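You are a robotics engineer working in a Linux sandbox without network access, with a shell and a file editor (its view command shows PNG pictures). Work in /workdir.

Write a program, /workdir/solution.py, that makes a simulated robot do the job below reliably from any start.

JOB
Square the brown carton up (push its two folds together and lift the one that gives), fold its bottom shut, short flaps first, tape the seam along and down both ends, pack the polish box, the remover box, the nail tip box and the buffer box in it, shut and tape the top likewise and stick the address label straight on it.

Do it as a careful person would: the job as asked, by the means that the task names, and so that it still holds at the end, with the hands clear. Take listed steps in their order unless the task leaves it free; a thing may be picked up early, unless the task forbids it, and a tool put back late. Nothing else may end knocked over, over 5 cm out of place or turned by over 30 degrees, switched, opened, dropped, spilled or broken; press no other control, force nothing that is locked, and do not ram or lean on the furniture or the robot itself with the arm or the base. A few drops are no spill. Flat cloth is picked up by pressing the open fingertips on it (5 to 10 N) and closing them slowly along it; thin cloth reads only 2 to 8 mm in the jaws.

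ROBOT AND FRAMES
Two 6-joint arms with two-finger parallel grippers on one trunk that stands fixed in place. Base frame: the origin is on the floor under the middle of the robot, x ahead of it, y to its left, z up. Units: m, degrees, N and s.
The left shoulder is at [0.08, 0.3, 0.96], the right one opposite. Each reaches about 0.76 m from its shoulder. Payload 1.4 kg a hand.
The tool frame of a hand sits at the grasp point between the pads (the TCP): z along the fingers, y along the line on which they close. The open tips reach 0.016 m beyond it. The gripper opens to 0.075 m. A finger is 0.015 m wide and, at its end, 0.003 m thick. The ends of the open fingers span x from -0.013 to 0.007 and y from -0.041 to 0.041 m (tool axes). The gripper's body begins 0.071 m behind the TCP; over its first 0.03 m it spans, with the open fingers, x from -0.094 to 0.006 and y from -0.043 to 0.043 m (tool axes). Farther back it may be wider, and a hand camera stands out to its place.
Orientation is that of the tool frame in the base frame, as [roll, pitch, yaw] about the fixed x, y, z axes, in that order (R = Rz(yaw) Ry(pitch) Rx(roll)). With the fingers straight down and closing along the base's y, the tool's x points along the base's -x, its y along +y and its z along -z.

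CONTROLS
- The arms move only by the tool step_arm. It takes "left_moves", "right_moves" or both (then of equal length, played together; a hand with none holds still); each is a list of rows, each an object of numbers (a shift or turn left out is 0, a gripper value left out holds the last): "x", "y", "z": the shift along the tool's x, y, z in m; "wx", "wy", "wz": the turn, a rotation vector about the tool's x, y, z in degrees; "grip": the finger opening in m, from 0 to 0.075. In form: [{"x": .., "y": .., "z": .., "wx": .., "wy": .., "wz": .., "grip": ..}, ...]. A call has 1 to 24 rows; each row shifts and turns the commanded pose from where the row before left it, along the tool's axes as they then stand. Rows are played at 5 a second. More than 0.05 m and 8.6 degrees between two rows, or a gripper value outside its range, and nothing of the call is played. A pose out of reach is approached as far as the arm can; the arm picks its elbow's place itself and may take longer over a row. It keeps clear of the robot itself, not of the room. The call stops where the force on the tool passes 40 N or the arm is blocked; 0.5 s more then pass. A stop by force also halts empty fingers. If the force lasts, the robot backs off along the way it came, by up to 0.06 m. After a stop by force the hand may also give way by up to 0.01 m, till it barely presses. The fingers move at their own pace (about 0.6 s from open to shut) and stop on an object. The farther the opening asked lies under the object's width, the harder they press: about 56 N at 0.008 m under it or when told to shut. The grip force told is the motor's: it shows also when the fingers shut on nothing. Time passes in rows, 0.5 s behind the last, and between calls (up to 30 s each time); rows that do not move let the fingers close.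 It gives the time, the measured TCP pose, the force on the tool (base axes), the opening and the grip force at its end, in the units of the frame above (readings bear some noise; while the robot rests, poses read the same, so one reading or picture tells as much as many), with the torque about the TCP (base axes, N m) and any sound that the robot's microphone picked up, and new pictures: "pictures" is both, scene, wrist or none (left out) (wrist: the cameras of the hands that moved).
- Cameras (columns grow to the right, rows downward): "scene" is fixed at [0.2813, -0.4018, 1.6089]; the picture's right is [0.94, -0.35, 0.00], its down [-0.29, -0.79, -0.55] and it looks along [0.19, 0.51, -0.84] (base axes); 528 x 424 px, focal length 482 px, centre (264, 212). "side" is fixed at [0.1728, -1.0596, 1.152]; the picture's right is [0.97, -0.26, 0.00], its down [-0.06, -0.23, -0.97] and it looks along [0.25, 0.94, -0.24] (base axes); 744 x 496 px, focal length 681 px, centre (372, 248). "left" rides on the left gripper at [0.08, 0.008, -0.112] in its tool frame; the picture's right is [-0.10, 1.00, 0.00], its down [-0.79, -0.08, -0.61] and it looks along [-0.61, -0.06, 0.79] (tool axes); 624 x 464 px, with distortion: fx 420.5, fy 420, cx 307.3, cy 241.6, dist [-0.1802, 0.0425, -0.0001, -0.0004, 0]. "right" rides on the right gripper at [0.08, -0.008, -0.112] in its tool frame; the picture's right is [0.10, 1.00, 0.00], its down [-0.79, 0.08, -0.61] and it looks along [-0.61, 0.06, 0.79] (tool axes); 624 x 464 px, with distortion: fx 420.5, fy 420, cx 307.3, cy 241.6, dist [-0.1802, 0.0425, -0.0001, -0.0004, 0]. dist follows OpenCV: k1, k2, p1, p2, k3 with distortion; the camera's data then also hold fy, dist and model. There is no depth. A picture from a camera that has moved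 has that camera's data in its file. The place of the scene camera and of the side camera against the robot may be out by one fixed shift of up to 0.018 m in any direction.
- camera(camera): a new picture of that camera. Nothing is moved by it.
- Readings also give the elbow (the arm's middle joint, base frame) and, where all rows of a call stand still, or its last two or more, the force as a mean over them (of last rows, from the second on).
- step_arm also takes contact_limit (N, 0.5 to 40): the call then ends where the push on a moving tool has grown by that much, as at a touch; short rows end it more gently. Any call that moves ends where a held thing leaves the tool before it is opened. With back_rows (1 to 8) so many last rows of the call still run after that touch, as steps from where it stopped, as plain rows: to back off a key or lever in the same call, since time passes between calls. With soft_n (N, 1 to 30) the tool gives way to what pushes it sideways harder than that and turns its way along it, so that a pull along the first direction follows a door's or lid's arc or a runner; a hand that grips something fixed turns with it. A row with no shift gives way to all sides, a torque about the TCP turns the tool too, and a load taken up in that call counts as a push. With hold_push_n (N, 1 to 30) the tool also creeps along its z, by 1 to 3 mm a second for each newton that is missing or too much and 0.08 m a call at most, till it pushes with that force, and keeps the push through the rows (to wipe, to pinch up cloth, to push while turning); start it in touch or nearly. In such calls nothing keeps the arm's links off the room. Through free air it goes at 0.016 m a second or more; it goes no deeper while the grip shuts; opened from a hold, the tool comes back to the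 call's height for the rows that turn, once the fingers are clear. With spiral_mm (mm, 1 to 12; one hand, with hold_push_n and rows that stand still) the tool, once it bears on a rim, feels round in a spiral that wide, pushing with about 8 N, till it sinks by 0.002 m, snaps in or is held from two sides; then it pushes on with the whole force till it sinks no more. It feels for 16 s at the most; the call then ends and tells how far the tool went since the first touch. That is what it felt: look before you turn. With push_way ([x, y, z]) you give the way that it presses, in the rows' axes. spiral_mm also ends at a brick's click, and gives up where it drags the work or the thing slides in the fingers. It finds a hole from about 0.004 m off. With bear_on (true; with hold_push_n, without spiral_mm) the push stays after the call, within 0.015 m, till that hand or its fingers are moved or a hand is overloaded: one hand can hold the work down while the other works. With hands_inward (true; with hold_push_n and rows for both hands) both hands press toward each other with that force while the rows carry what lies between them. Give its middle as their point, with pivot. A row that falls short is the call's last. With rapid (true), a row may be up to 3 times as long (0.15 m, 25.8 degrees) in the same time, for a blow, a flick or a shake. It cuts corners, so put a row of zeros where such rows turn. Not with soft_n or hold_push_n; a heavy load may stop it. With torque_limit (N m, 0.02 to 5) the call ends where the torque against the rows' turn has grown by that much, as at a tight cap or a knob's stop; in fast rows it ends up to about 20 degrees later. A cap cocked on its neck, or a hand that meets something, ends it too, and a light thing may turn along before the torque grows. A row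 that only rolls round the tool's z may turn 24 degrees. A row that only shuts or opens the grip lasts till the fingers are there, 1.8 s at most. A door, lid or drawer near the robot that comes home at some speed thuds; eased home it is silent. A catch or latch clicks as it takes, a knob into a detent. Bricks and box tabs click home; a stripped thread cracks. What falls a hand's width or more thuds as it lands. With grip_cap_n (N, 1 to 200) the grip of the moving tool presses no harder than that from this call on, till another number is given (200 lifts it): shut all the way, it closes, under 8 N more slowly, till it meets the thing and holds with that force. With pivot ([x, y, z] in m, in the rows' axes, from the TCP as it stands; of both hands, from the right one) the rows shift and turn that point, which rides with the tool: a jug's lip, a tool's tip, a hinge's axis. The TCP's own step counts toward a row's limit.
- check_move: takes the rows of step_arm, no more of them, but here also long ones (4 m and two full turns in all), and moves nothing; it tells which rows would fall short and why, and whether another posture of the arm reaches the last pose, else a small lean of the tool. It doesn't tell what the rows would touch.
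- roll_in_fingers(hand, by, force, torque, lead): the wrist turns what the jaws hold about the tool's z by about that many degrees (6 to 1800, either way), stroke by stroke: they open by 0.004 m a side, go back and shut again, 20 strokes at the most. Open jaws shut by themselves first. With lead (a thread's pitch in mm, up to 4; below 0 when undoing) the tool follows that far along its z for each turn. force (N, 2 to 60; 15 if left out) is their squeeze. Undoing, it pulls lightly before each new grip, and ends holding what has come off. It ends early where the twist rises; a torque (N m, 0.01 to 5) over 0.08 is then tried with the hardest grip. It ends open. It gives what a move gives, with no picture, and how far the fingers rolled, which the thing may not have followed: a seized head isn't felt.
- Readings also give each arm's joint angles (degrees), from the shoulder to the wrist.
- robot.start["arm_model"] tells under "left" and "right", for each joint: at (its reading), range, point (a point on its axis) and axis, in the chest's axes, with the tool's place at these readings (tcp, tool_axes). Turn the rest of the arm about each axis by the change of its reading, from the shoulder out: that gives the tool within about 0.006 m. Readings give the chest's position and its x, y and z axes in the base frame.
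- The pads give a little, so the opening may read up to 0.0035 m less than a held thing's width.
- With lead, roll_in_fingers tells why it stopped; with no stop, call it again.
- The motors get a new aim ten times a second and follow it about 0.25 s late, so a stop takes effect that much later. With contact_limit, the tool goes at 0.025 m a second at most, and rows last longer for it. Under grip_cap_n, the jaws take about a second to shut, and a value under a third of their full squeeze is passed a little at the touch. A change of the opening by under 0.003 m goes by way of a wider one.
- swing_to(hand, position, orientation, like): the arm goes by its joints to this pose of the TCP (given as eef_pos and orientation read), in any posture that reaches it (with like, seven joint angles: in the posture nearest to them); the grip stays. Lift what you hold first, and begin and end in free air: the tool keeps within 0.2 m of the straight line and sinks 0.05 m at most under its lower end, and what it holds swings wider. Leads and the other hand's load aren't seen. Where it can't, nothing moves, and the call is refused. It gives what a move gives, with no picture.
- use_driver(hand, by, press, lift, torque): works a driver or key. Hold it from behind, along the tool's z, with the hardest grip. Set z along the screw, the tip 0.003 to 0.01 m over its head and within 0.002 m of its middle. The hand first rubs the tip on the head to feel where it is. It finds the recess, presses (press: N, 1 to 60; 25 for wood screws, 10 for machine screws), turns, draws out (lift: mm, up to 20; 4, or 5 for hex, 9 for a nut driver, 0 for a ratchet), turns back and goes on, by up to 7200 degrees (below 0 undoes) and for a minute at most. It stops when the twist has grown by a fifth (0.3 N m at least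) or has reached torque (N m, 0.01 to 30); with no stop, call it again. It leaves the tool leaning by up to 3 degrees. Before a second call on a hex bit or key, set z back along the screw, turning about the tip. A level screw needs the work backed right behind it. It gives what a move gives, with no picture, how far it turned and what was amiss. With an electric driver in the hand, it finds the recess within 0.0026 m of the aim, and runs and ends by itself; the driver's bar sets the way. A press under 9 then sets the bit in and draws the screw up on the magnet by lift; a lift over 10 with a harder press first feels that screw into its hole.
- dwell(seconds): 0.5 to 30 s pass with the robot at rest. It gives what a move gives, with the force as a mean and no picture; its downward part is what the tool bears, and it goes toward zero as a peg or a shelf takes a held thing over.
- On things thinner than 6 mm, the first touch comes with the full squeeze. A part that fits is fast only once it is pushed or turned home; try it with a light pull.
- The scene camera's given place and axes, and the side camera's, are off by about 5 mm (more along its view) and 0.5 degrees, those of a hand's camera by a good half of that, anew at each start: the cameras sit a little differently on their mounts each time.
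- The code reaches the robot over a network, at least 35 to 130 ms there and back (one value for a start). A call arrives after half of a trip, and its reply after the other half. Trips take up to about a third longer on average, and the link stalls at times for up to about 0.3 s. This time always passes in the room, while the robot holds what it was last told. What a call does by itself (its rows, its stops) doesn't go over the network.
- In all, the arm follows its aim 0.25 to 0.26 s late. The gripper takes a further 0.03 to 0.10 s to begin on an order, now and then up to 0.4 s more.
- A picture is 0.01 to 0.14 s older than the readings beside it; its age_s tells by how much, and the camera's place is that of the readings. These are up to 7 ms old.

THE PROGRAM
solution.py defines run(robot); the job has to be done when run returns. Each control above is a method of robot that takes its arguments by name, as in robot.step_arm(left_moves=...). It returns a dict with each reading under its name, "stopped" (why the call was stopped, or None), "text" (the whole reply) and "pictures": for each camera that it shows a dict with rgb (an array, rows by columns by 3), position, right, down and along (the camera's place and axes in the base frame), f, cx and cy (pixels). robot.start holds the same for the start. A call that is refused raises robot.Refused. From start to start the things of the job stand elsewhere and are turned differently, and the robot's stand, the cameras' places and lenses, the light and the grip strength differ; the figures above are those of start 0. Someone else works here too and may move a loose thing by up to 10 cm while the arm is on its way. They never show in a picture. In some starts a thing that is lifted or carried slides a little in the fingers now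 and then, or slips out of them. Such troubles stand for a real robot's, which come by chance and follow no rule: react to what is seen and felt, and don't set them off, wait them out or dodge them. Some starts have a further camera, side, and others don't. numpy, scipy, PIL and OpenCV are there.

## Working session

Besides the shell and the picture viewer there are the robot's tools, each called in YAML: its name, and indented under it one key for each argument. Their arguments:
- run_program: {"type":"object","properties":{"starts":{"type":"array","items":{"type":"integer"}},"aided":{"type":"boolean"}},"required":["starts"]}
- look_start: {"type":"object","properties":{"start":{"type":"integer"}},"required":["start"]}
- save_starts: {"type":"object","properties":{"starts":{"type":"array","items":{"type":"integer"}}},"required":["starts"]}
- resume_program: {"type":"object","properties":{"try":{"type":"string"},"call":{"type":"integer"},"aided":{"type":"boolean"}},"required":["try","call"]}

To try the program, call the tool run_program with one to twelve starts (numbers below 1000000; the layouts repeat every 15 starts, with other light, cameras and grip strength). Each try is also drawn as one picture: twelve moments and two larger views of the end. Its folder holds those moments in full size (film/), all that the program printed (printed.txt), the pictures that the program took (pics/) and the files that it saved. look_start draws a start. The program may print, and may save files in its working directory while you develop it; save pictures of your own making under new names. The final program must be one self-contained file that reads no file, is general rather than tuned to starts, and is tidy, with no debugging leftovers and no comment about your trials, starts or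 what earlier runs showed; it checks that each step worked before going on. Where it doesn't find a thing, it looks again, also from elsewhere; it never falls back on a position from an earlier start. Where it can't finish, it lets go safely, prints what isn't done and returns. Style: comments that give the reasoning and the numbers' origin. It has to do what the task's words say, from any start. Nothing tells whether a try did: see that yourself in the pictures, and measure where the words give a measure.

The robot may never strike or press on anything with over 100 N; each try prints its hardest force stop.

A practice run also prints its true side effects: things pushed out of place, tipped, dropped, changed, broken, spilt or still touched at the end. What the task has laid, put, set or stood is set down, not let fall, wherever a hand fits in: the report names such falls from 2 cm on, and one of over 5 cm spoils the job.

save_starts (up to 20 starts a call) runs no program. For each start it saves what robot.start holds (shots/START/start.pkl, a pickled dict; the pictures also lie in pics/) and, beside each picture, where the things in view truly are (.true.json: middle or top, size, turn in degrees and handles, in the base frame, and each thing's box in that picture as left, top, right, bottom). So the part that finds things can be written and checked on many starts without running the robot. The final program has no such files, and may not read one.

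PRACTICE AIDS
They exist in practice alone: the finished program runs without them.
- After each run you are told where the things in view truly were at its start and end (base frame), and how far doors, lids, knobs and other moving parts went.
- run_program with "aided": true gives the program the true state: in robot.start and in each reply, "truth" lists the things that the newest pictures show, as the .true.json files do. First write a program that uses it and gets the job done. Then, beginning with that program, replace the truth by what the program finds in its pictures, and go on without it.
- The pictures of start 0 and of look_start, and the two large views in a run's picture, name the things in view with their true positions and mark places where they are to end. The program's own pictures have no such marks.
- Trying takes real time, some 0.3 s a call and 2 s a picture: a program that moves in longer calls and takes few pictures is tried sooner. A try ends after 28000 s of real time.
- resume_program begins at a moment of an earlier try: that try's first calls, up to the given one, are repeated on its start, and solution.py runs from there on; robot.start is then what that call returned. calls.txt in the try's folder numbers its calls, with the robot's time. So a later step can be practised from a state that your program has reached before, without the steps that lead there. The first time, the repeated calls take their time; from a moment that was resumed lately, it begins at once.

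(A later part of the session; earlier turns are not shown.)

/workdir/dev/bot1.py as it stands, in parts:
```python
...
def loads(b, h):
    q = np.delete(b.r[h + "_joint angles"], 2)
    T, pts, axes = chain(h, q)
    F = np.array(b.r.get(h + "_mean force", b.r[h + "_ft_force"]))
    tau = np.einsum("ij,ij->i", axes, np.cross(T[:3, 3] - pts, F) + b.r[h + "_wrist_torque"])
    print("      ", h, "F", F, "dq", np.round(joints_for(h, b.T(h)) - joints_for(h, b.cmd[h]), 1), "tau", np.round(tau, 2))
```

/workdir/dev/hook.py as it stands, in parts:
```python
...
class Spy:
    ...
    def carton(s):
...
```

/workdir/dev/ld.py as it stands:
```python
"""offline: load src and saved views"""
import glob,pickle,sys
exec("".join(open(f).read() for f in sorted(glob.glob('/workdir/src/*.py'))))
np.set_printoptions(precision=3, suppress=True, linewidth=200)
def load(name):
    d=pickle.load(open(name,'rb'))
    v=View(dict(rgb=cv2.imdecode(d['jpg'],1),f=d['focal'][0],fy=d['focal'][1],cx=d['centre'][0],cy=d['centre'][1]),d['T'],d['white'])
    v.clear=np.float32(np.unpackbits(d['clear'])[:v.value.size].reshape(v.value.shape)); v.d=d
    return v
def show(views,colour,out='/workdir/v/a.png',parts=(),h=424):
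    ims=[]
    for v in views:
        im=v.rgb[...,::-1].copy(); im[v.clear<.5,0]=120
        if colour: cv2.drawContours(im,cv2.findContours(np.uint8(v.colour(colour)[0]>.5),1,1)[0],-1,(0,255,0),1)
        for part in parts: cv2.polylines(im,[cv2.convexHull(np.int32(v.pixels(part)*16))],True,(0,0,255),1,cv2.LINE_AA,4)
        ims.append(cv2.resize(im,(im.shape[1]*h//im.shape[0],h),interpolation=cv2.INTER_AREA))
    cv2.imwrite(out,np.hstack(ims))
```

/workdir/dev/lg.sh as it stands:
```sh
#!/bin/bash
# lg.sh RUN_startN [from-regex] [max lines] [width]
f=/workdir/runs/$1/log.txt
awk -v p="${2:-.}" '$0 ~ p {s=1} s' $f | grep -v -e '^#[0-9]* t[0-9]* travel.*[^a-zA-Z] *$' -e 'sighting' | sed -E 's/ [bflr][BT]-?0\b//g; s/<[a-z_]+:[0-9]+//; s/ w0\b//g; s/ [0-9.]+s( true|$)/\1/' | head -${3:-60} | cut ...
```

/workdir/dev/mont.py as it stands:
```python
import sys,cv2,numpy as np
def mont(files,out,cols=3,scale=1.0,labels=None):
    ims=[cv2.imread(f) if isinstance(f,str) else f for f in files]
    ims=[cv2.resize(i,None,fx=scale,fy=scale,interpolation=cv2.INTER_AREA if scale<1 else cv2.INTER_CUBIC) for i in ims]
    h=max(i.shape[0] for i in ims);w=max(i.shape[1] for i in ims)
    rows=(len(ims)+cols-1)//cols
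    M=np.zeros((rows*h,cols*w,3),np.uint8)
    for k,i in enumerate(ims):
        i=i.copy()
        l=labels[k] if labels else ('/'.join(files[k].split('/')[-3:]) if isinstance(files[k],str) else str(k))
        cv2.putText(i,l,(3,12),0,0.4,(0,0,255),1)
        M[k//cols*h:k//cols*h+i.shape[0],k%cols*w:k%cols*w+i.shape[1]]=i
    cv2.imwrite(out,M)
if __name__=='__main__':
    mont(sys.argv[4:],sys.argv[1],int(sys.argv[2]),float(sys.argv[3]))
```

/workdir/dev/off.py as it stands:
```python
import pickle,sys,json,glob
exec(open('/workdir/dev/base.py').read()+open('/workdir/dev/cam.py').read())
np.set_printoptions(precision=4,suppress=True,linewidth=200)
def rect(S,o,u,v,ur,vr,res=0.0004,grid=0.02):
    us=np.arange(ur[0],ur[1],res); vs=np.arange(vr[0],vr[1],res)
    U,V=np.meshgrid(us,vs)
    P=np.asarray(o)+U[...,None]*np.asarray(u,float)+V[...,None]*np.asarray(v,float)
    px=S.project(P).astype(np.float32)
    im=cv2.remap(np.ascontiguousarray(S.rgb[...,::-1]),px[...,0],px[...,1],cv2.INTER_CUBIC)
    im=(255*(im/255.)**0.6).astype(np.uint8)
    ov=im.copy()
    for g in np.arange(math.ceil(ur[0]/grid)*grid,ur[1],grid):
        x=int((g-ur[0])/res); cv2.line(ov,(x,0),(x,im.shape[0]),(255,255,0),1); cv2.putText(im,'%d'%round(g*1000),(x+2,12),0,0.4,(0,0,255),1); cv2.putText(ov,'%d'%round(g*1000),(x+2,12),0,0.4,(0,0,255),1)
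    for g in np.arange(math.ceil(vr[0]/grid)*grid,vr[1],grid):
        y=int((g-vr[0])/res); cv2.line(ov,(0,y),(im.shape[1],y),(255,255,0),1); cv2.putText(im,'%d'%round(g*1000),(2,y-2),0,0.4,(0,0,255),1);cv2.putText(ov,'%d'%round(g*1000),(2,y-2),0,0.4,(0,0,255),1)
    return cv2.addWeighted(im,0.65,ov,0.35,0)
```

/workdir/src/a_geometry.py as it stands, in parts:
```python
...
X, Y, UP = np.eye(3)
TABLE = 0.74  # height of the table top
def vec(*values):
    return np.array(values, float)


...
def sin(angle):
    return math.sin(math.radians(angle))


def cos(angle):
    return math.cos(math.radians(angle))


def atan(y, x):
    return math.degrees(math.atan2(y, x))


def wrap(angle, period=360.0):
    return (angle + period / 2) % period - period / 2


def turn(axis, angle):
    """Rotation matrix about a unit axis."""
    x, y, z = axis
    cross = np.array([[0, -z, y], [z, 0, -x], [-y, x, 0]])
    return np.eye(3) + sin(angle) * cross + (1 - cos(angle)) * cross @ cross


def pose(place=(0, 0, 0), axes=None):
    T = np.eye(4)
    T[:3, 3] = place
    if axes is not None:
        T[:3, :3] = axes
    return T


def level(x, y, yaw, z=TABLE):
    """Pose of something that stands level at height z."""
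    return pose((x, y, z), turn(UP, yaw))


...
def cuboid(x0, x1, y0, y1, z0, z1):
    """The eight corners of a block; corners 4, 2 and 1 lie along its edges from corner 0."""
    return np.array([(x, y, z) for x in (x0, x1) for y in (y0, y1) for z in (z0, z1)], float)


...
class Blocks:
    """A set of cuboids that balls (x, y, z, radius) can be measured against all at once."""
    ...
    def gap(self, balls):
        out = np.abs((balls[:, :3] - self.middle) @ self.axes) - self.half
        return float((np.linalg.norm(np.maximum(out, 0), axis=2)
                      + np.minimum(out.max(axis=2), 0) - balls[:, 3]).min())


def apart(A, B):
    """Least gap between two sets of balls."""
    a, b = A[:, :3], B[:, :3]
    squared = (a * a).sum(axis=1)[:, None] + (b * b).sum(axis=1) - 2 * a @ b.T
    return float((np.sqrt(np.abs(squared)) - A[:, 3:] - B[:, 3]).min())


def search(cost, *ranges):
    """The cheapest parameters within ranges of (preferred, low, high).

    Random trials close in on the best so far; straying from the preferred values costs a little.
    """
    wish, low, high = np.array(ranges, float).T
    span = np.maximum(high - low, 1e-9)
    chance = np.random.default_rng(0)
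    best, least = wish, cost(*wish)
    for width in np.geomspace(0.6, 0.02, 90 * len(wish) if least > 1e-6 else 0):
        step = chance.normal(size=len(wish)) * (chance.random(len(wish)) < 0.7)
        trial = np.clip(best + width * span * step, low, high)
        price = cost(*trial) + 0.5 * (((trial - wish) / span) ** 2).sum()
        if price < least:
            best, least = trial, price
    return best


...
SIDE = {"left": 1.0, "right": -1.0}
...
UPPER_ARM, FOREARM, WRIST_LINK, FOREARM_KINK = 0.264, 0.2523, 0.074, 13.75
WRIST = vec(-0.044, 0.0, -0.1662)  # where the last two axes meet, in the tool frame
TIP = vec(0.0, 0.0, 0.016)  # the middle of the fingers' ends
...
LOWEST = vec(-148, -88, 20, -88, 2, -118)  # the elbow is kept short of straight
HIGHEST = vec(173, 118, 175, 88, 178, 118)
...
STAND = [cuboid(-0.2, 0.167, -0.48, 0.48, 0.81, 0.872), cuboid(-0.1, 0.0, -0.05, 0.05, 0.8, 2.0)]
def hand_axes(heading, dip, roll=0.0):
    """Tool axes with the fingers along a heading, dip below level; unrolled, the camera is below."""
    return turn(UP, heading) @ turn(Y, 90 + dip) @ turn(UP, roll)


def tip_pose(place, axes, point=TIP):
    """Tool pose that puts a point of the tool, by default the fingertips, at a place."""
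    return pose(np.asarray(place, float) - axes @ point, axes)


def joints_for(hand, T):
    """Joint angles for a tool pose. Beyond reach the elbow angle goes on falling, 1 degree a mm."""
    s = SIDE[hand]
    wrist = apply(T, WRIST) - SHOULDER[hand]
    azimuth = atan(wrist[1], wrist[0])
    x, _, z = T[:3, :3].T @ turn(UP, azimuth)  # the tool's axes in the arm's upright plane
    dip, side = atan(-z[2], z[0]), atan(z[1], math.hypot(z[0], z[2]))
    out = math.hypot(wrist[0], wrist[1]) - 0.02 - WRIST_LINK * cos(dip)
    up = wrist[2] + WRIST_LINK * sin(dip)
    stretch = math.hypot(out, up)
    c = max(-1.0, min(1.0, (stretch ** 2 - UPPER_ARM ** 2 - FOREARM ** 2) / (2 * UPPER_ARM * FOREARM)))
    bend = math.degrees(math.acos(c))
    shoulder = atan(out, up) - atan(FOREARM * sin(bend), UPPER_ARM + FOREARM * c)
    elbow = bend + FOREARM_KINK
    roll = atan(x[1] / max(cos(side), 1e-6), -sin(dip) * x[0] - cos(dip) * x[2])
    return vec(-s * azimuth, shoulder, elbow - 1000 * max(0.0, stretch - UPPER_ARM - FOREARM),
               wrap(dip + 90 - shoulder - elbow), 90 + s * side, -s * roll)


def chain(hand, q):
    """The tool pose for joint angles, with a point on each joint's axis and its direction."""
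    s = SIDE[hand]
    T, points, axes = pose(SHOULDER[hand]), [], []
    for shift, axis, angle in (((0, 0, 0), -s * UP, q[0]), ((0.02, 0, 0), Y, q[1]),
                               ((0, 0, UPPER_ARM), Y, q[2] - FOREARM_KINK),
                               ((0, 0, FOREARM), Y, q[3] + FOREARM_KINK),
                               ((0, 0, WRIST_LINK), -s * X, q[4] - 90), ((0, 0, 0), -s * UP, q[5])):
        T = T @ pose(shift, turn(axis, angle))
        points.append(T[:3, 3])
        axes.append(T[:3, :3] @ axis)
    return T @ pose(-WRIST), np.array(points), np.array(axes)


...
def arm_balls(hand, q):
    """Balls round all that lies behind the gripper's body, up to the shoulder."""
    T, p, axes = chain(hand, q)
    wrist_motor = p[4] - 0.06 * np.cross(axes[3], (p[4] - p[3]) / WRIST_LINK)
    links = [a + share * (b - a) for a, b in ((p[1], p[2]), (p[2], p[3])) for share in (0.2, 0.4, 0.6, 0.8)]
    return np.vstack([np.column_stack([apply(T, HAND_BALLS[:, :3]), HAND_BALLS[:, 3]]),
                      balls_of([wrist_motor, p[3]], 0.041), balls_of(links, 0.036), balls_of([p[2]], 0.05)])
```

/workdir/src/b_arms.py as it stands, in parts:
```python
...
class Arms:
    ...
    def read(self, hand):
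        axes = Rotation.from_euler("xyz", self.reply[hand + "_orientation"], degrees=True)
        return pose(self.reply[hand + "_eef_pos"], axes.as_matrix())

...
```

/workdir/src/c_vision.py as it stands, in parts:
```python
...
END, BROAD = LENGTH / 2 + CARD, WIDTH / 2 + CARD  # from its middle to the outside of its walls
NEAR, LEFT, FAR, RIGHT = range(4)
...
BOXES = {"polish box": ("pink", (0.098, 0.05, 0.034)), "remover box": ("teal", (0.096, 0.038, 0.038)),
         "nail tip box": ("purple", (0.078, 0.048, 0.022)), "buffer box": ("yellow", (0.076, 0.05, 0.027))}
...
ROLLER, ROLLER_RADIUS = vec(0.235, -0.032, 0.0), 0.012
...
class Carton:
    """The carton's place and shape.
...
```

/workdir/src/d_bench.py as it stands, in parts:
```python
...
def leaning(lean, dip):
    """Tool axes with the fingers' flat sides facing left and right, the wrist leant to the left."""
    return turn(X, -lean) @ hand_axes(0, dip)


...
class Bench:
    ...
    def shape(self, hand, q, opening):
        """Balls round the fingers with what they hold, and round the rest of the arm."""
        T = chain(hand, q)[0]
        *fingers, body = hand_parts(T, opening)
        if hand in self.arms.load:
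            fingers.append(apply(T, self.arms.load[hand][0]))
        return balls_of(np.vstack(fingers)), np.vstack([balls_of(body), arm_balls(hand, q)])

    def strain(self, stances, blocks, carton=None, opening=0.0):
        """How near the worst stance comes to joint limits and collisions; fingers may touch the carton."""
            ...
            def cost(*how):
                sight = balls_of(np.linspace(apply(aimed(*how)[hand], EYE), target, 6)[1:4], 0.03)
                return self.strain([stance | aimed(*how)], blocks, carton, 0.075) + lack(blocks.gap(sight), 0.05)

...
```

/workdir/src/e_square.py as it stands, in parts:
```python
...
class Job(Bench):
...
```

```bash
cd /workdir && dev/lg.sh 051_start3 stand_bottom 30 260; echo; dev/lg.sh 051_start1 stand_bottom 80 240
```

```text
== stand_bottom_up (call 81)
   search tip_over:1150 41.4 52 cost 6.36 !!
   search work_spot:1177 0.36 -0.0437 cost 0.00
   search tip_over:1160 0.36 -0.0437 -4.19 43 88 cost 0.00
#82 t163 travel:755 L[.3 .078 .851] e[10 -5 15] F[-1 -1 2] R[.329 -.204 .86 ] e[3 0 12] F[0 0 1] | C[.343 -.055 .818] y7 p-0 r0 w85 left hand out of reach, approached as far as the arm can: row 23 (row 23: the arm would meet the robot's body; short by .008 m a
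#85 t166 tip_over:1164 L[.299 .077 .848] e[8 45 24] F[0 0 1] R[.327 -.2 .844] e[20 -43 17] F[0 0 1] left hand out of reach, approached as far as the arm can: row 1 (row 1: the arm would meet the robot's body; short by .006 m and 
#86 t166 tip_over:1166 L[.299 .077 .848] e[-51 20 -79] F[0 1 1] R[.326 -.199 .851] e[-10 -60 -85] F[0 0 -1] left hand out of reach, approached as far as the arm can: row 1 (row 1: the arm would meet the robot's body; short by .012 m and 
#87 t172 tip_over:1169 L[.349 .056 .927] e[0 0 -1] F[-3 0 0] R[.338 -.199 .854] e[-10 -58 -83] F[-1 0 0] | C[.343 -.055 .818] y7 p-0 r0 w85 
#88 t173 tip_over:1169 L[.354 .054 .934] e[0 -1 0] F[-1 0 -1] R[.338 -.199 .854] e[-10 -57 -83] F[-1 0 0] 
#89 t175 tip_over:1171 L[.354 .054 .905] e[0 -1 0] F[1 0 0] R[.339 -.2 .825] e[-8 -59 -83] F[0 0 1] 
#90 t177 tip_over:1172 L[.364 .091 .887] e[1 0 -1] F[-2 -1 1] R[.338 -.237 .819] e[-4 -59 -82] F[1 1 0] | C[.344 -.055 .818] y7 p-0 r0 w85 
   fit31 fit_carton:804 card m0.60 0.334 -0.054 -11.3 98.2 14.4 31.1 29.8 -3.9 -36.5 -25.1 true C[ 0.343 -0.055  0.818] y7 p-0 r0 w85
   fit32 fit_carton:804 card m0.57 0.330 -0.057 -7.6 99.1 11.1 25.7 32.6 4.0 -22.2 -30.5 true C[ 0.343 -0.055  0.818] y7 p-0 r0 w85
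Traceback (most recent call last):
  File "solution.py", line 1371, in run
    log("== %s (call %d)" % (step, SPY.n)); exec(step if "(" in step else "job.%s()" % step, globals(), dict(job=job))
                                            ~~~~^^^^^^^^^^^^^^^^^^^^^^^^^^^^^^^^^^^^^^^^^^^^^^^^^^^^^^^^^^^^^^^^^^^^^^
  File "<string>", line 1, in <module>
  File "solution.py", line 1183, in stand_bottom_up
    self.see_carton(corner=15, flaps=5)
    ~~~~~~~~~~~~~~~^^^^^^^^^^^^^^^^^^^^
  File "solution.py", line 829, in see_carton
    raise Trouble("the carton does not look as it should")
<run_path>.Trouble: the carton does not look as it should


== stand_bottom_up (call 116)
   search tip_over:1150 55 40 cost 0.00
   search work_spot:1177 0.487 -0.134 cost 0.00
   search tip_over:1160 0.477 -0.136 -7.58 43.6 86.2 cost 0.00
#118 t239 tip_over:1164 L[.399 -.106 .811] e[-5 21 -26] F[-1 8 0] R[.448 -.307 .82 ] e[13 -19 -10] F[3 -8 -1] | C[.458 -.198 .819] y13 p-0 r-0 w92 lB1 
#119 t242 tip_over:1166 L[.474 -.032 .917] e[5 15 -15] F[0 7 1] R[.459 -.24 .929] e[8 -17 -6] F[0 -8 0] | C[.479 -.136 .889] y-6 p80 r1 w91 lB1 
#120 t248 tip_over:1169 L[.477 -.031 .925] e[3 15 -11] F[5 6 0] R[.463 -.24 .927] e[1 -16 -9] F[1 -9 0] | C[.471 -.134 .889] y-8 p105 r1 w92 lB1 
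#121 t249 tip_over:1169 L[.477 -.031 .924] e[3 15 -11] F[0 7 1] R[.463 -.24 .927] e[1 -16 -9] F[-1 -7 0] 
#122 t251 tip_over:1171 L[.474 -.031 .9 ] e[-1 15 -6] F[2 8 2] R[.459 -.239 .899] e[-2 -15 -7] F[-2 -8 2] | C[.469 -.134 .868] y-9 p96 r0 w96 lB1 
#123 t253 tip_over:1172 L[.489 -.004 .887] e[1 -2 -1] F[-3 1 0] R[.453 -.27 .9 ] e[0 -2 0] F[0 0 -1] | C[.474 -.135 .864] y-11 p90 r0 w95 lB1 
   fit39 fit_carton:804 card m0.97 0.469 -0.132 -10.9 95.1 1.7 1.6 0.2 0.2 2.0 -1.0 true C[ 0.474 -0.135  0.864] y-11 p90 r0 w95 lB1
== fold_short_flaps (call 127)
   search work_spot:1177 0.487 -0.134 cost 0.00
   search choose:716 51.6 58 cost 0.00
   fit40 fit_carton:804 card m0.97 0.472 -0.133 -11.9 6.4 -0.6 true C[ 0.474 -0.135  0.864] y-11 p90 r0 w95 lB1
#132 t265 carry_by_short_flaps:1207 L[.488 -.029 .95 ] e[-2 -1 -2] F[2 -2 1] w50 R[.45 -.238 .954] e[1 -2 1] F[0 0 0] w50 
#133 t267 pinch:1189 L[.487 -.029 .951] e[-2 -1 -2] F[-1 1 0] w3 R[.45 -.238 .954] e[1 -2 1] F[0 0 1] w2 | C[.474 -.135 .864] y-11 p90 r-0 w95 lB1 
#134 t269 carry_by_short_flaps:1209 L[.513 -.03 .956] e[3 0 3] F[2 -1 3] w3 R[.47 -.239 .958] e[5 -1 5] F[-1 0 5] w2 | C[.491 -.134 .869] y-13 p95 r-0 w91 
#135 t273 fold_short_flaps:1225 L[.503 -.088 .922] e[8 4 7] F[0 4 6] w40 R[.483 -.185 .923] e[7 -8 8] F[-2 -4 6] w40 | C[.486 -.135 .864] y-11 p90 r0 w88 lB91 rB92 
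#136 t274 fold_short_flaps:1228 R[.475 -.205 .916] e[6 2 8] F[1 -1 3] | C[.481 -.138 .864] y-12 p90 r-0 w88 lB90 rB89 
#137 t276 fold_short_flaps:1229 L[.49 -.126 .924] e[4 2 5] F[0 3 3] w74 | C[.482 -.138 .864] y-12 p90 r-0 w88 lB95 rB89 
#138 t278 fold_short_flaps:1230 L[.473 -.117 .872] e[9 -8 14] F[1 1 12] w74 | C[.478 -.137 .864] y-12 p90 r0 w88 fB2 lB131 rB99 fT2 
== fold_long_flaps (call 138)
   search choose:716 90 30 cost 7.17 !!
#141 t287 fold_long_flaps:1261 R[.546 -.231 .953] e[1 -2 0] F[2 -1 1] w44 
#142 t289 pinch:1189 R[.541 -.229 .954] e[-4 -1 0] F[-2 0 1] w2 | C[.483 -.139 .864] y-11 p90 r0 w88 bB-2 fB2 lB134 rB99 fT-1 
#143 t293 fold_long_flaps:1263 R[.515 -.222 .943] e[0 0 0] F[-1 -1 3] w3 | C[.484 -.138 .864] y-11 p90 r0 w88 bB43 fB2 lB134 rB100 fT-1 
   search choose:716 -85.9 44.9 cost 0.00
#146 t306 lay_flat:1252 L[.475 -.085 .92 ] e[-3 -11 11] F[-2 1 6] R[.52 -.229 .942] e[4 -6 1] F[2 0 0] w2 | C[.495 -.145 .864] y-15 p90 r-0 w89 bB44 fB87 lB90 rB90 
#147 t307 lay_flat:1252 L[.478 -.083 .916] e[3 -17 18] F[-2 0 10] R[.52 -.228 .942] e[4 -6 0] F[1 -1 1] w2 | C[.494 -.144 .864] y-15 p90 r0 w89 bB44 fB90 lB90 rB90 
#148 t309 fold_long_flaps:1269 R[.514 -.227 .937] e[3 -6 1] F[1 -1 2] w3 | C[.493 -.144 .864] y-15 p90 r-0 w89 bB54 fB90 lB90 rB90 
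#149 t311 fold_long_flaps:1270 R[.531 -.229 .951] e[3 -4 1] F[-1 0 -1] w3 | C[.494 -.143 .865] y-14 p90 r-0 w89 bB25 fB90 lB90 rB90 fT2 
#150 t312 fold_long_flaps:1271 R[.53 -.227 .952] e[3 -2 2] F[1 0 0] w30 | C[.494 -.144 .864] y-14 p90 r0 w89 bB25 fB90 lB90 rB90 fT2 
#151 t314 fold_long_flaps:1272 R[.509 -.268 .971] e[1 -3 -2] F[0 0 -1] w30 
   search choose:716 89.2 44.5 cost 0.00
#153 t322 lay_flat:1252 L[.477 -.083 .916] e[2 -17 17] F[0 0 11] R[.495 -.189 .92 ] e[6 4 8] F[2 0 7] | C[.492 -.144 .864] y-14 p90 r-0 w89 bB90 fB90 lB90 rB90 
#154 t323 lay_flat:1252 L[.477 -.083 .916] e[2 -17 17] F[-1 0 11] R[.494 -.19 .919] e[11 9 15] F[1 0 8] 
#155 t325 fold_long_flaps:1280 L[.481 -.096 .911] e[6 -34 41] F[-3 2 24] w40 | C[.495 -.144 .864] y-14 p90 r-0 w89 bB90 fB90 lB90 rB90 
#156 t326 fold_long_flaps:1281 L[.481 -.095 .904] e[7 -46 48] F[-4 1 27] w40 | C[.496 -.144 .864] y-14 p90 r0 w89 bB90 fB90 lB90 rB90 
#157 t328 fold_long_flaps:1282 R[.493 -.188 .971] e[0 -1 0] F[-2 1 0] | C[.497 -.145 .864] y-14 p90 r0 w89 bB90 fB90 lB90 rB90 fT-1 
```

```bash
cd /workdir && cat dev/lay.py | head -40; python3 - <<'E'
import json,glob
d=json.load(open(sorted(glob.glob('/workdir/shots/3/pics/*scene*.true.json'))[0]))
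for t in (d if isinstance(d,list) else d.get('things',d)):
    print({k:v for k,v in t.items() if k not in('box',)})
E
```

```text
exec(open('/workdir/dev/off.py').read())
def truth(n):
    d={}
    for f in glob.glob('/workdir/shots/%d/pics/*.true.json'%n):
        j=json.load(open(f))
        for t in (j if isinstance(j,list) else j.get('things',j.get('truth'))): d[t['name']]=t
    return d
if __name__=='__main__':
    ims=[]
    for n in range(15):
        d=truth(n)
        if n<5: d={**truth(n+15),**d}
        im=np.full((330,450,3),255,np.uint8)
        def P(x,y): return (int(225-y*300),int(315-x*300))
        for k,t in d.items():
            if 'carton ' in k: continue
            c=t['centre'];s=t['size'];R=turn(UP,t.get('yaw',0))
            a,b=s[0]/2,s[1]/2
            pts=[(-a,-b),(a,-b),(a,b),(-a,b)]
            if k=='brown carton': pts=[(-.105,-.123),(.255,-.123),(.255,.123),(-.105,.123)]
            q=[P(*(vec(*c)+R@vec(u,v,0))[:2]) for u,v in pts]
            cv2.polylines(im,[np.array(q)],True,(0,0,255) if 'gun' in k else (0,120,200) if 'carton' in k else (0,0,0),1)
        for y in(-.3,.3): cv2.circle(im,P(.06,y),12,(0,0,0),1)
        for x in (.2,.4,.6): cv2.line(im,P(x,.7),P(x,-.7),(220,220,220),1)
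        cv2.line(im,P(0,0),P(1,0),(220,220,220),1)
        cv2.putText(im,str(n),(5,40),0,0.8,(0,0,0),2)
        ims.append(im)
        print(n,*[(k[:9],d[k]['centre'][:2],d[k].get('yaw')) for k in('brown carton','leaflet','red tape gun') if k in d])
    ims.append(ims[0]*0)
    cv2.imwrite('/workdir/v/a.png',np.vstack([np.hstack(ims[i:i+4]) for i in range(0,16,4)]))
{'name': 'brown carton', 'centre': [0.328, -0.053, 0.742], 'size': [0.21, 0.096, 0.004], 'yaw': -78.0, 'tilt': 0, 'foot_top_z': [0.74, 0.743]}
{'name': 'polish box', 'centre': [0.563, 0.154, 0.763], 'size': [0.098, 0.05, 0.034], 'yaw': 85.0, 'tilt': 0, 'foot_top_z': [0.746, 0.78]}
{'name': 'brown carton inside', 'top': [0.287, -0.062, 0.818], 'size': [0.198, 0.138], 'yaw': -78.0}
{'name': 'remover box', 'centre': [0.48, 0.161, 0.765], 'size': [0.096, 0.038, 0.038], 'yaw': 85.0, 'tilt': 0, 'foot_top_z': [0.746, 0.784]}
{'name': 'nail tip box', 'centre': [0.573, 0.276, 0.757], 'size': [0.078, 0.048, 0.022], 'yaw': 85.0, 'tilt': 0, 'foot_top_z': [0.746, 0.768]}
{'name': 'buffer box', 'centre': [0.491, 0.283, 0.759], 'size': [0.076, 0.05, 0.027], 'yaw': 85.0, 'tilt': 0, 'foot_top_z': [0.746, 0.773]}
{'name': 'address label', 'centre': [0.377, 0.245, 0.821], 'size': [0.06, 0.09, 0.0], 'yaw': 85.0, 'tilt': 0, 'foot_top_z': [0.82, 0.822]}
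{'name': 'label feeder', 'centre': [0.339, 0.248, 0.783], 'size': [0.12, 0.118, 0.075], 'yaw': 85.0, 'tilt': 0, 'foot_top_z': [0.746, 0.821]}
{'name': 'brown carton left wall', 'centre': [0.322, -0.024, 0.748], 'moves': 'turns', 'axis': [-0.98, -0.21, 0.0], 'pivot': [0.338, -0.097, 0.749], 'now': 2.0, 'shut_open': [90.0, 0.0]}
{'name': 'brown carton back wall', 'centre': [0.36, -0.2, 0.751], 'moves': 'turns', 'axis': [-0.98, -0.21, 0.0], 'pivot': [0.382, -0.302, 0.749], 'now': 178.0, 'shut_open': [90.0, 0.0]}
{'name': 'brown carton front bottom flap', 'centre': [0.244, -0.071, 0.742], 'handles': [[0.208, -0.044, 0.742]], 'moves': 'turns', 'axis': [-0.21, 0.98, 0.0], 'pivot': [0.281, -0.063, 0.742], 'now': 0.0, 'shut_open': [90.0, 0.0]}
{'name': 'brown carton left bottom flap', 'centre': [0.241, -0.041, 0.748], 'handles': [[0.217, -0.071, 0.749]], 'moves': 'turns', 'axis': [0.21, -0.98, 0.03], 'pivot': [0.279, -0.033, 0.748], 'now': 0.0, 'shut_open': [90.0, 0.0]}
{'name': 'brown carton back bottom flap', 'centre': [0.275, -0.218, 0.751], 'handles': [[0.254, -0.257, 0.751]], 'moves': 'turns', 'axis': [0.21, -0.98, 0.0], 'pivot': [0.313, -0.21, 0.751], 'now': 0.0, 'shut_open': [90.0, 0.0]}
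{'name': 'green work board', 'centre': [0.443, 0.219, 0.743], 'size': [0.23, 0.34, 0.006], 'yaw': 85.0, 'tilt': 0, 'foot_top_z': [0.74, 0.746]}
{'name': 'brown carton front top flap', 'centre': [0.413, -0.035, 0.742], 'handles': [[0.442, -0.028, 0.742]], 'moves': 'turns', 'axis': [0.21, -0.98, 0.0], 'pivot': [0.375, -0.043, 0.742], 'now': 0.0, 'shut_open': [90.0, 0.0]}
{'name': 'brown carton left top flap', 'centre': [0.402, -0.006, 0.748], 'handles': [[0.432, 0.0, 0.748]], 'moves': 'turns', 'axis': [-0.21, 0.98, -0.03], 'pivot': [0.365, -0.014, 0.748], 'now': 0.0, 'shut_open': [90.0, 0.0]}
```

```bash
cd /workdir && python3 - <<'E'
import re
s=open('src/a_geometry.py').read()
old=s[s.index("    c = max(-1.0, min(1.0, (stretch"):s.index("def chain(hand, q):")]
new='''    reached = min(max(stretch, 0.03), FULL_STRETCH)
    bend = math.degrees(math.acos((reached ** 2 - UPPER_ARM ** 2 - FOREARM ** 2) / (2 * UPPER_ARM * FOREARM)))
    shoulder = atan(out, up) - atan(FOREARM * sin(bend), UPPER_ARM + FOREARM * cos(bend))
    elbow = bend + FOREARM_KINK
    roll = atan(x[1] / max(cos(side), 1e-6), -sin(dip) * x[0] - cos(dip) * x[2])
    return vec(-s * azimuth, shoulder, elbow - 1000 * max(0.0, stretch - reached),
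               wrap(dip + 90 - shoulder - elbow), 90 + s * side, -s * roll)


'''
s=s.replace(old,new)
s=s.replace('''WRIST = vec(-0.044''','''FULL_STRETCH = 0.5151  # shoulder to wrist with the elbow at 21.5 degrees
WRIST = vec(-0.044''')
open('src/a_geometry.py','w').write(s)
E
cat > dev/st.py <<'E'
"""offline: job from a saved state, with an ideal robot"""
exec(open('/workdir/dev/ld.py').read())
import zlib,base64,time
class Fake:
    def __init__(s,job): s.job=job; s.rows=0
    def step_arm(s,**k):
        a=s.job.arms; r=dict(a.reply,stopped=None,text="")
        for h in SIDE:
            if h+'_moves' in k:
                T=a.aim[h]; r[h+'_eef_pos']=T[:3,3]; r[h+'_orientation']=Rotation.from_matrix(T[:3,:3]).as_euler('xyz',degrees=True)
                for row in k[h+'_moves']:
                    if 'grip' in row: r[h+'_gripper_width']=max(row['grip'],.0027)
        return r
def state(f):
    d,n,truth,w=pickle.loads(zlib.decompress(base64.b64decode(open(f).read().split('\n')[1])))
    job=Job.__new__(Job); job.__dict__.update(d); fake=Fake(job)
    for k,cls in (("arms",Arms),("eyes",Eyes)): o=cls.__new__(cls); o.__dict__.update(d[k]); o.robot=fake; setattr(job,k,o)
    job.eyes.arms=job.arms; job.carton=Carton(*d["carton"][0],lying=d["carton"][1]); job.truth=truth
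    return job
def explain(job,stance,opening=0.0,carton=None):
    out=[];shapes=[]
    for hand,T in stance.items():
        q=joints_for(hand,T); fingers,arm=job.shape(hand,np.clip(q,LOWEST,HIGHEST),opening); shapes.append(np.vstack([fingers,arm]))
        room=np.minimum(q-LOWEST,HIGHEST-q); t=['%s q%d=%.0f'%(hand[0],i,q[i]) for i in range(6) if room[i]<10]
        for name,parts in list(job.things.items())+[('table',[cuboid(0,2,-2,2,0,TABLE)])]+([('carton',carton.parts())] if carton else []):
            B=Blocks(parts); f,a=B.gap(fingers),B.gap(arm)
            if f<.007 and name not in('table','carton'): t.append('%s fing-%s %.0f'%(hand[0],name,f*1000))
            if a<.014: t.append('%s arm%d-%s %.0f'%(hand[0],np.argmin([B.gap(b[None]) for b in arm]),name,a*1000))
        out+=t
    if len(shapes)==2 and apart(*shapes)<.03: out.append('apart %.0f'%(1000*apart(*shapes)))
    return '; '.join(out)
E
cat > /tmp/t.py <<'E'
exec(open('/workdir/dev/st.py').read())
job=state('/workdir/runs/051_start3/state_square_up.txt')
print(job.edge,job.carton.values)
old=job.carton
def ends(spot, x, z, dip, lean, out=0.0):
    return {hand: spot @ tip_pose(vec(x, s * (END + 0.001 + out), z), turn(Y, dip - 90) @ leaning(s * lean, 90)) for hand,s in SIDE.items()}
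for dip in (40,55,70,85,100):
  for lean in (30,45):
    print(dip,lean,explain(job,ends(old.spot,-.031,.072,dip,lean,.02)))
E
python3 /tmp/t.py
```

```text
0.12625118160574883 [ 0.339 -0.056  7.341 85.57   0.     0.     0.     0.     0.     0.     0.     0.   ]
40 30 l q2=166; l arm14-stand -27; r q2=168; r arm14-stand -4
40 45 l q2=172; l arm14-stand -13
55 30 l arm14-stand -31; r arm14-stand 3
55 45 l arm14-stand -39
70 30 l arm14-stand 5
70 45 l arm14-stand -16
85 30 
85 45 
100 30 
100 45 
```

```bash
cd /workdir && cat >> /tmp/t.py <<'E'
blocks=job.blocks()
for dip in (40,55,70,78,85,90):
  print(dip,[round(job.strain([ends(old.spot,-.031,.072,dip,lean,o) for o in (0,.02)],blocks),1) for lean in (30,40,45,52)], explain(job,ends(old.spot,-.031,.072,dip,40,0)))
print(joints_for('left',ends(old.spot,-.031,.072,85,40,0)['left']))
E
python3 /tmp/t.py | tail -7
```

```text
40 [np.float64(22.8), np.float64(13.3), np.float64(10.0), np.float64(7.4)] l q2=167; l arm14-stand -18; r q2=165; r arm14-stand 7
55 [22.5, np.float64(29.3), np.float64(26.0), np.float64(21.2)] l arm14-stand -40; r arm14-stand 11
70 [1.7, 6.0, 9.8, 14.5] l arm14-stand -8
78 [0.0, 1.0, 2.9, 7.7] l arm14-stand 8
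85 [0.0, 0.0, 0.2, 2.1] 
90 [0.0, 0.0, 0.0, 0.2] 
[ 27.728  14.834 139.759  -3.648  60.808  40.969]
```

```bash
cd /workdir && python3 - <<'E'
s=open('src/a_geometry.py').read()
old=s[s.index("    Random trials close in on the best so far;"):s.index("        price = cost(*trial) + 0.5")]
new='''    Random trials, first anywhere, close in on the best; straying from the preferred values costs a little.
    """
    wish, low, high = np.array(ranges, float).T
    span = np.maximum(high - low, 1e-9)
    chance = np.random.default_rng(0)
    best, least = wish, cost(*wish)
    for width in np.geomspace(1.5, 0.02, 90 * len(wish) if least > 1e-6 else 0):
        step = chance.normal(size=len(wish)) * (chance.random(len(wish)) < 0.7)
        trial = chance.uniform(low, high) if width > 0.5 else np.clip(best + width * span * step, low, high)
'''
open('src/a_geometry.py','w').write(s.replace(old,new))
E
cat > /tmp/t.py <<'E'
exec(open('/workdir/dev/ld.py').read())
def gun_pose(p, heading, phi):
    d = turn(UP, heading)[:, 0]; x=-(cos(phi)*UP+sin(phi)*d); z=np.cross(UP,d)
    return tip_pose(p, np.column_stack([x,np.cross(z,x),z]), ROLLER)
def room(T):
    q=joints_for('right',T); r=np.minimum(q-LOWEST,HIGHEST-q).min()
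    if r<0: return r
    b=arm_balls('right',q)
    return min(r,1000*Blocks(STAND).gap(b),1000*((b[:,2]-b[:,3]).min()-.76))
def rng(C,al,p,h,phis):
    H=pose((-.005,0,0),hand_axes(0,al)); ok=[f for f in phis if room(C@gun_pose(p,h,f)@H)>6]
    if not ok: return '-'
    runs=np.split(ok,np.nonzero(np.diff(ok)>5)[0]+1)
    return ','.join('%d..%d'%(r[0],r[-1]) for r in runs)
for x,y in ((.36,0),(.487,-.134)):
 for z in (.912,.843):
  for al in (30,60,90):
   for yaw in (-50,-25,0,30):
    C=level(x,y,yaw,z); t=[]
    for h in (90,-90):
        s=np.sign(h)
        t.append(' '.join([rng(C,al,(0,-s*.12,-.04),h,range(-80,16,5)),rng(C,al,(0,-s*.09,.012),h,range(-35,80,5)),rng(C,al,(0,s*.09,.012),h,range(-35,80,5)),rng(C,al,(0,s*.12,-.04),h,range(45,100,5))]))
    print(x,z,al,yaw,' || '.join(t))
E
python3 /tmp/t.py
```

```text
0.36 0.912 30 -50 - - -35..-35 - || - 30..75 - -
0.36 0.912 30 -25 -30..-15 -35..-20 -35..-20 - || - 50..75 - -
0.36 0.912 30 0 - - - - || - - - -
0.36 0.912 30 30 - - - - || - - - -
0.36 0.912 60 -50 - - - - || - 45..70 - -
0.36 0.912 60 -25 -45..-10 -35..-20 -35..-15 - || - - - -
0.36 0.912 60 0 - - - - || - - - -
0.36 0.912 60 30 - - - - || - - - -
0.36 0.912 90 -50 - - - - || - - - -
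0.36 0.912 90 -25 - - - - || - - - -
0.36 0.912 90 0 - 70..75 70..75 - || - - - -
0.36 0.912 90 30 - 70..75 70..75 70..85 || - - - -
0.36 0.843 30 -50 -55..-40 - -35..-25 - || - 25..75 20..55 45..50
0.36 0.843 30 -25 -30..0 -35..-10 -35..-15 - || - 40..75 - -
0.36 0.843 30 0 - - - - || - - - -
0.36 0.843 30 30 - - - - || - - - -
0.36 0.843 60 -50 - - - - || - 35..70 - -
0.36 0.843 60 -25 -40..10 -35..0 -35..-10 - || - - - -
0.36 0.843 60 0 - - - - || - - - -
0.36 0.843 60 30 - - - - || - - - -
0.36 0.843 90 -50 - - - - || - - - -
0.36 0.843 90 -25 - - - - || - - - -
0.36 0.843 90 0 - 70..75 70..75 - || - - - -
0.36 0.843 90 30 - - 70..75 - || - - - -
0.487 0.912 30 -50 -40..-10 -35..-20 -35..-20 - || - 50..75 - -
0.487 0.912 30 -25 - - - - || - - - -
0.487 0.912 30 0 - - - - || - - - -
0.487 0.912 30 30 - - - - || - - - -
0.487 0.912 60 -50 -55..-5 -35..-15 -35..-20 - || - - - -
0.487 0.912 60 -25 - - - - || - - - -
0.487 0.912 60 0 - - - - || - - - -
0.487 0.912 60 30 - 75..75 - 85..85 || - - - -
0.487 0.912 90 -50 - - - - || - - - -
0.487 0.912 90 -25 - 70..75 - - || - - - -
0.487 0.912 90 0 - 70..75 70..75 70..95 || - - - -
0.487 0.912 90 30 -80..-70 70..75 70..75 70..85 || - - - -
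0.487 0.843 30 -50 -40..0 -35..-10 -35..-15 - || - 40..75 - -
0.487 0.843 30 -25 - - - - || - - - -
0.487 0.843 30 0 - - - - || - - - -
0.487 0.843 30 30 - - - - || - - - -
0.487 0.843 60 -50 -40..10 -35..0 -35..-10 - || - - - -
0.487 0.843 60 -25 - - - - || - - - -
0.487 0.843 60 0 - - - - || - - - -
0.487 0.843 60 30 - 75..75 - - || - - - -
0.487 0.843 90 -50 - - - - || - - - -
0.487 0.843 90 -25 - 70..75 - - || - - - -
0.487 0.843 90 0 - 70..75 70..75 70..95 || - - - -
0.487 0.843 90 30 -75..-70 - 70..75 - || - - - -
```

```bash
cd /workdir && python3 dev/lay.py > /dev/null; cat > /tmp/t.py <<'E'
exec(open('/workdir/dev/ld.py').read())
import json
def truth(n):
    d={}
    for m in ([n+15] if n<5 else [])+[n]:
      for f in glob.glob('/workdir/shots/%d/pics/*.true.json'%m):
        j=json.load(open(f))
        for t in (j if isinstance(j,list) else j.get('things',j.get('truth'))): d[t['name']]=t
    return d
for n in range(15):
    d=truth(n); g=d.get('red tape gun',{}); h=g.get('handles',[[0,0]])[0]
    print(n,'gun',h[:2],'edge %.2f'%(h[0]-.09),' '.join('%s %.2f/%d/%d'%(b[:3],np.linalg.norm(vec(*d[b]['centre'][:2])-(.06,.3)),atan(d[b]['centre'][1]-.3,d[b]['centre'][0]-.06),d[b]['yaw']) for b in BOXES if b in d),[k for k in d if 'carton' not in k and k not in BOXES and k not in('address label','label feeder','red tape gun','green work board','leaflet')])
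E
python3 /tmp/t.py
```

```text
0 gun [0, 0] edge -0.09 pol 0.37/20/-95 rem 0.44/16/-95 nai 0.33/1/-95 buf 0.42/0/-95 []
1 gun [0, 0] edge -0.09 pol 0.50/2/178 rem 0.50/-7/178 nai 0.38/3/178 buf 0.38/-9/178 []
2 gun [0, 0] edge -0.09 pol 0.57/8/-178 rem 0.57/0/-178 nai 0.45/10/-178 buf 0.45/0/-178 []
3 gun [0, 0] edge -0.09 pol 0.52/-16/85 rem 0.44/-18/85 nai 0.51/-2/85 buf 0.43/-2/85 []
4 gun [0, 0] edge -0.09 pol 0.37/4/-77 rem 0.45/6/-77 nai 0.40/-13/-77 buf 0.48/-8/-77 []
5 gun [0, 0] edge -0.09 pol 0.31/-10/-91 rem 0.40/-8/-91 nai 0.36/-30/-91 buf 0.43/-25/-91 []
6 gun [0, 0] edge -0.09 pol 0.37/-30/-14 rem 0.36/-17/-14 nai 0.49/-26/-14 buf 0.48/-16/-14 []
7 gun [0, 0] edge -0.09 pol 0.50/-23/9 rem 0.47/-14/9 nai 0.61/-17/9 buf 0.58/-9/9 []
8 gun [0, 0] edge -0.09 pol 0.46/-13/72 rem 0.38/-12/72 nai 0.49/1/72 buf 0.41/5/72 []
9 gun [0, 0] edge -0.09 pol 0.50/-25/28 rem 0.43/-18/28 nai 0.58/-15/28 buf 0.52/-8/28 []
10 gun [0, 0] edge -0.09 pol 0.35/16/-91 rem 0.43/13/-91 nai 0.33/-3/-91 buf 0.42/-3/-91 []
11 gun [0, 0] edge -0.09 pol 0.58/-12/89 rem 0.50/-14/89 nai 0.57/0/89 buf 0.49/0/89 []
12 gun [0, 0] edge -0.09 pol 0.28/-10/-94 rem 0.36/-8/-94 nai 0.32/-33/-94 buf 0.39/-27/-94 []
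13 gun [0, 0] edge -0.09 pol 0.27/-16/-88 rem 0.35/-12/-88 nai 0.33/-37/-88 buf 0.40/-29/-88 []
14 gun [0, 0] edge -0.09 pol 0.38/-9/-16 rem 0.40/2/-16 nai 0.51/-11/-16 buf 0.52/-1/-16 []
```

View /workdir/v/a.png

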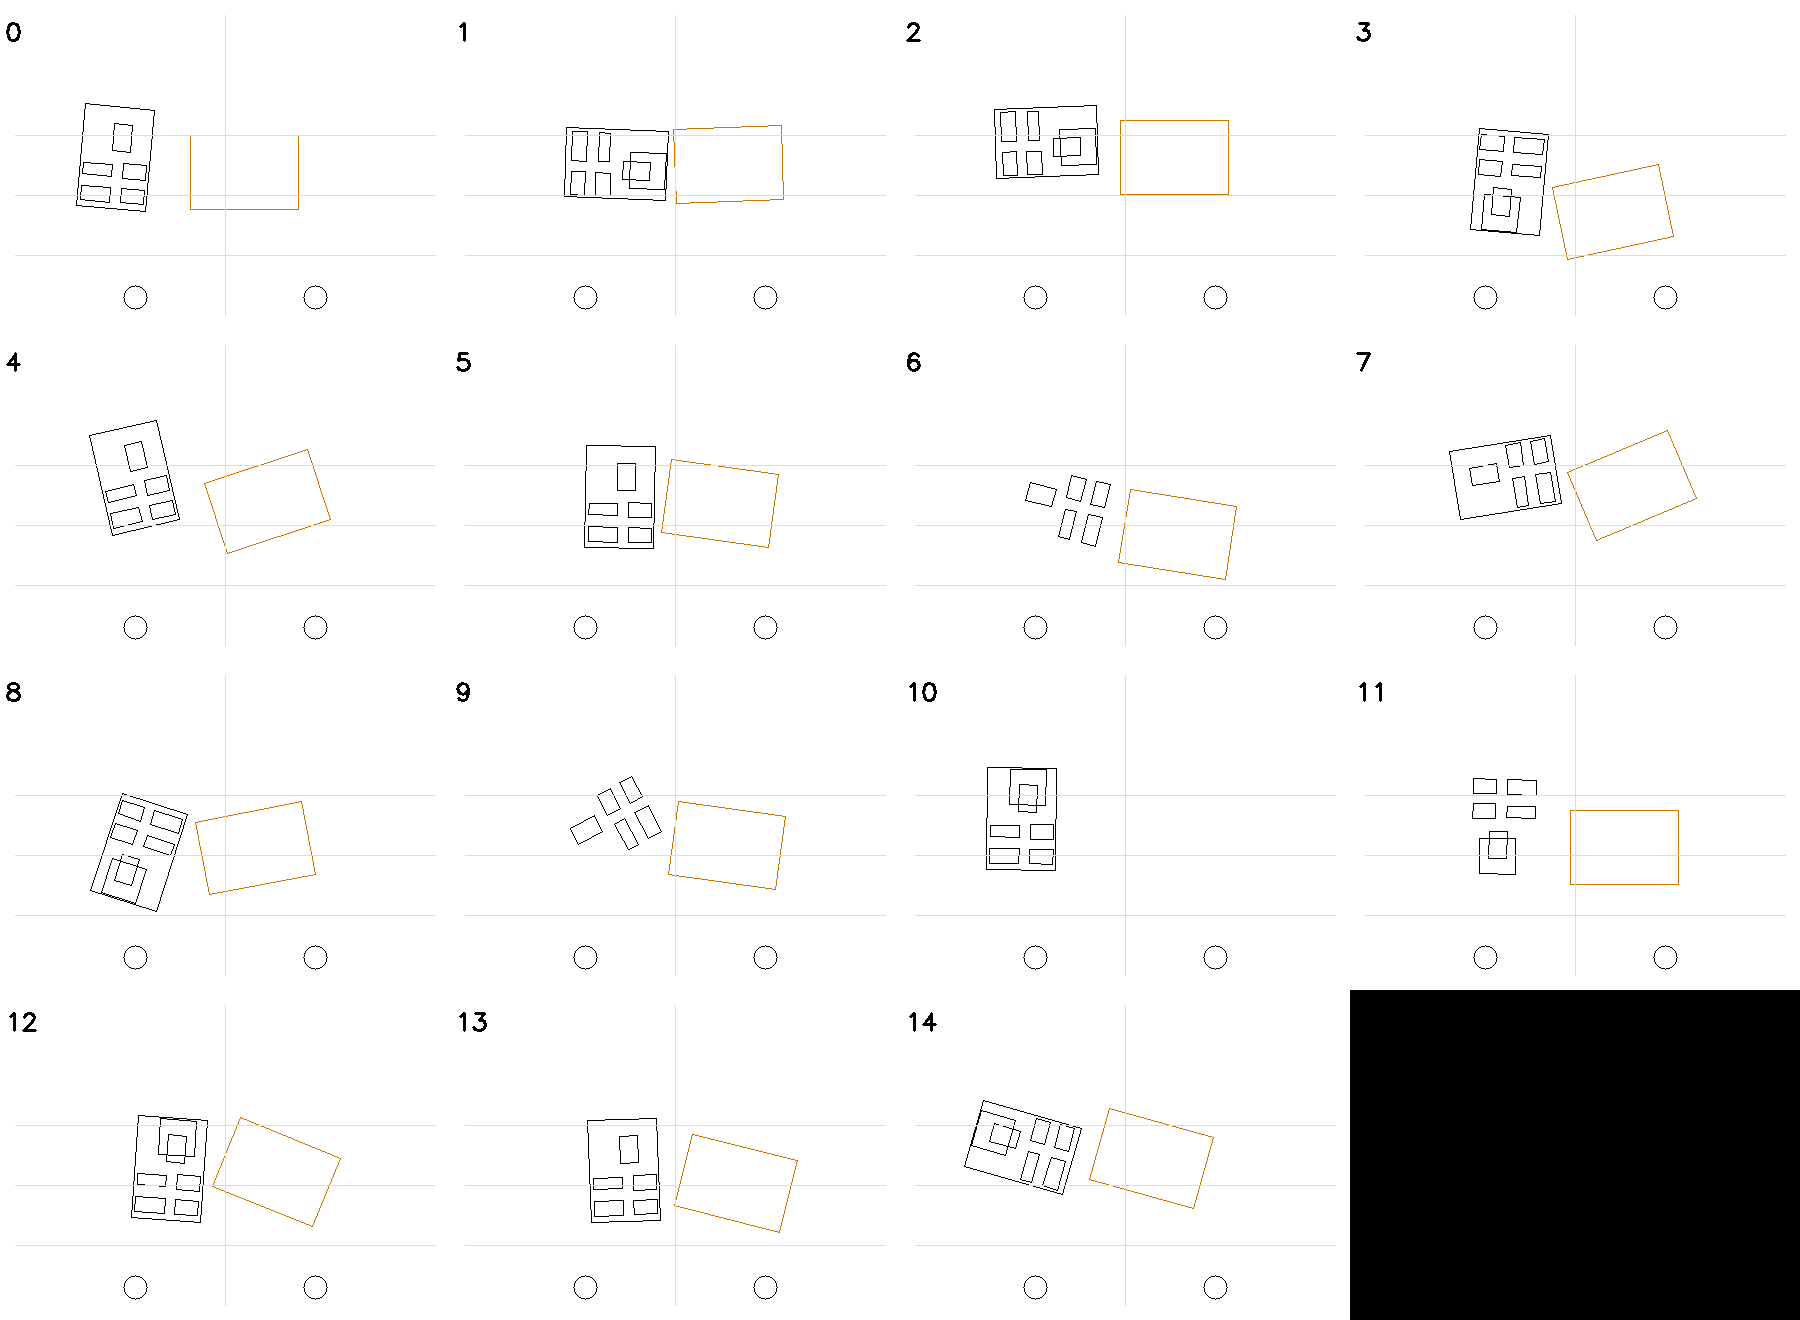

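```bash
cd /workdir
ls runs/037*/pics runs/039*/pics runs/040*/pics | head -40; python3 dev/mont.py v/a.png 3 0.8 $(ls runs/037*/pics/*right*.png | tail -2) $(ls runs/037*/pics/*side*.png | tail -1) $(ls runs/040*/pics/*.png | grep -v 000_ | head -2) $(ls runs/039*/pics/*.png | grep -v 000_ | head -1)
```

```text
runs/037_start0/pics:
127_right.json
127_right.png
129_right.json
129_right.png
135_side.json
135_side.png
138_side.json
138_side.png
142_right.json
142_right.png
143_side.json
143_side.png

runs/039_start0/pics:
157_scene.json
157_scene.png
161_scene.json
161_scene.png
167_left.json
167_left.png
178_side.json
178_side.png
181_side.json
181_side.png
182_scene.json
182_scene.png
183_left.json
183_left.png

runs/040_start0/pics:
185_left.json
185_left.png
193_side.json
193_side.png
194_scene.json
194_scene.png
232_scene.json
232_scene.png
233_left.json
```

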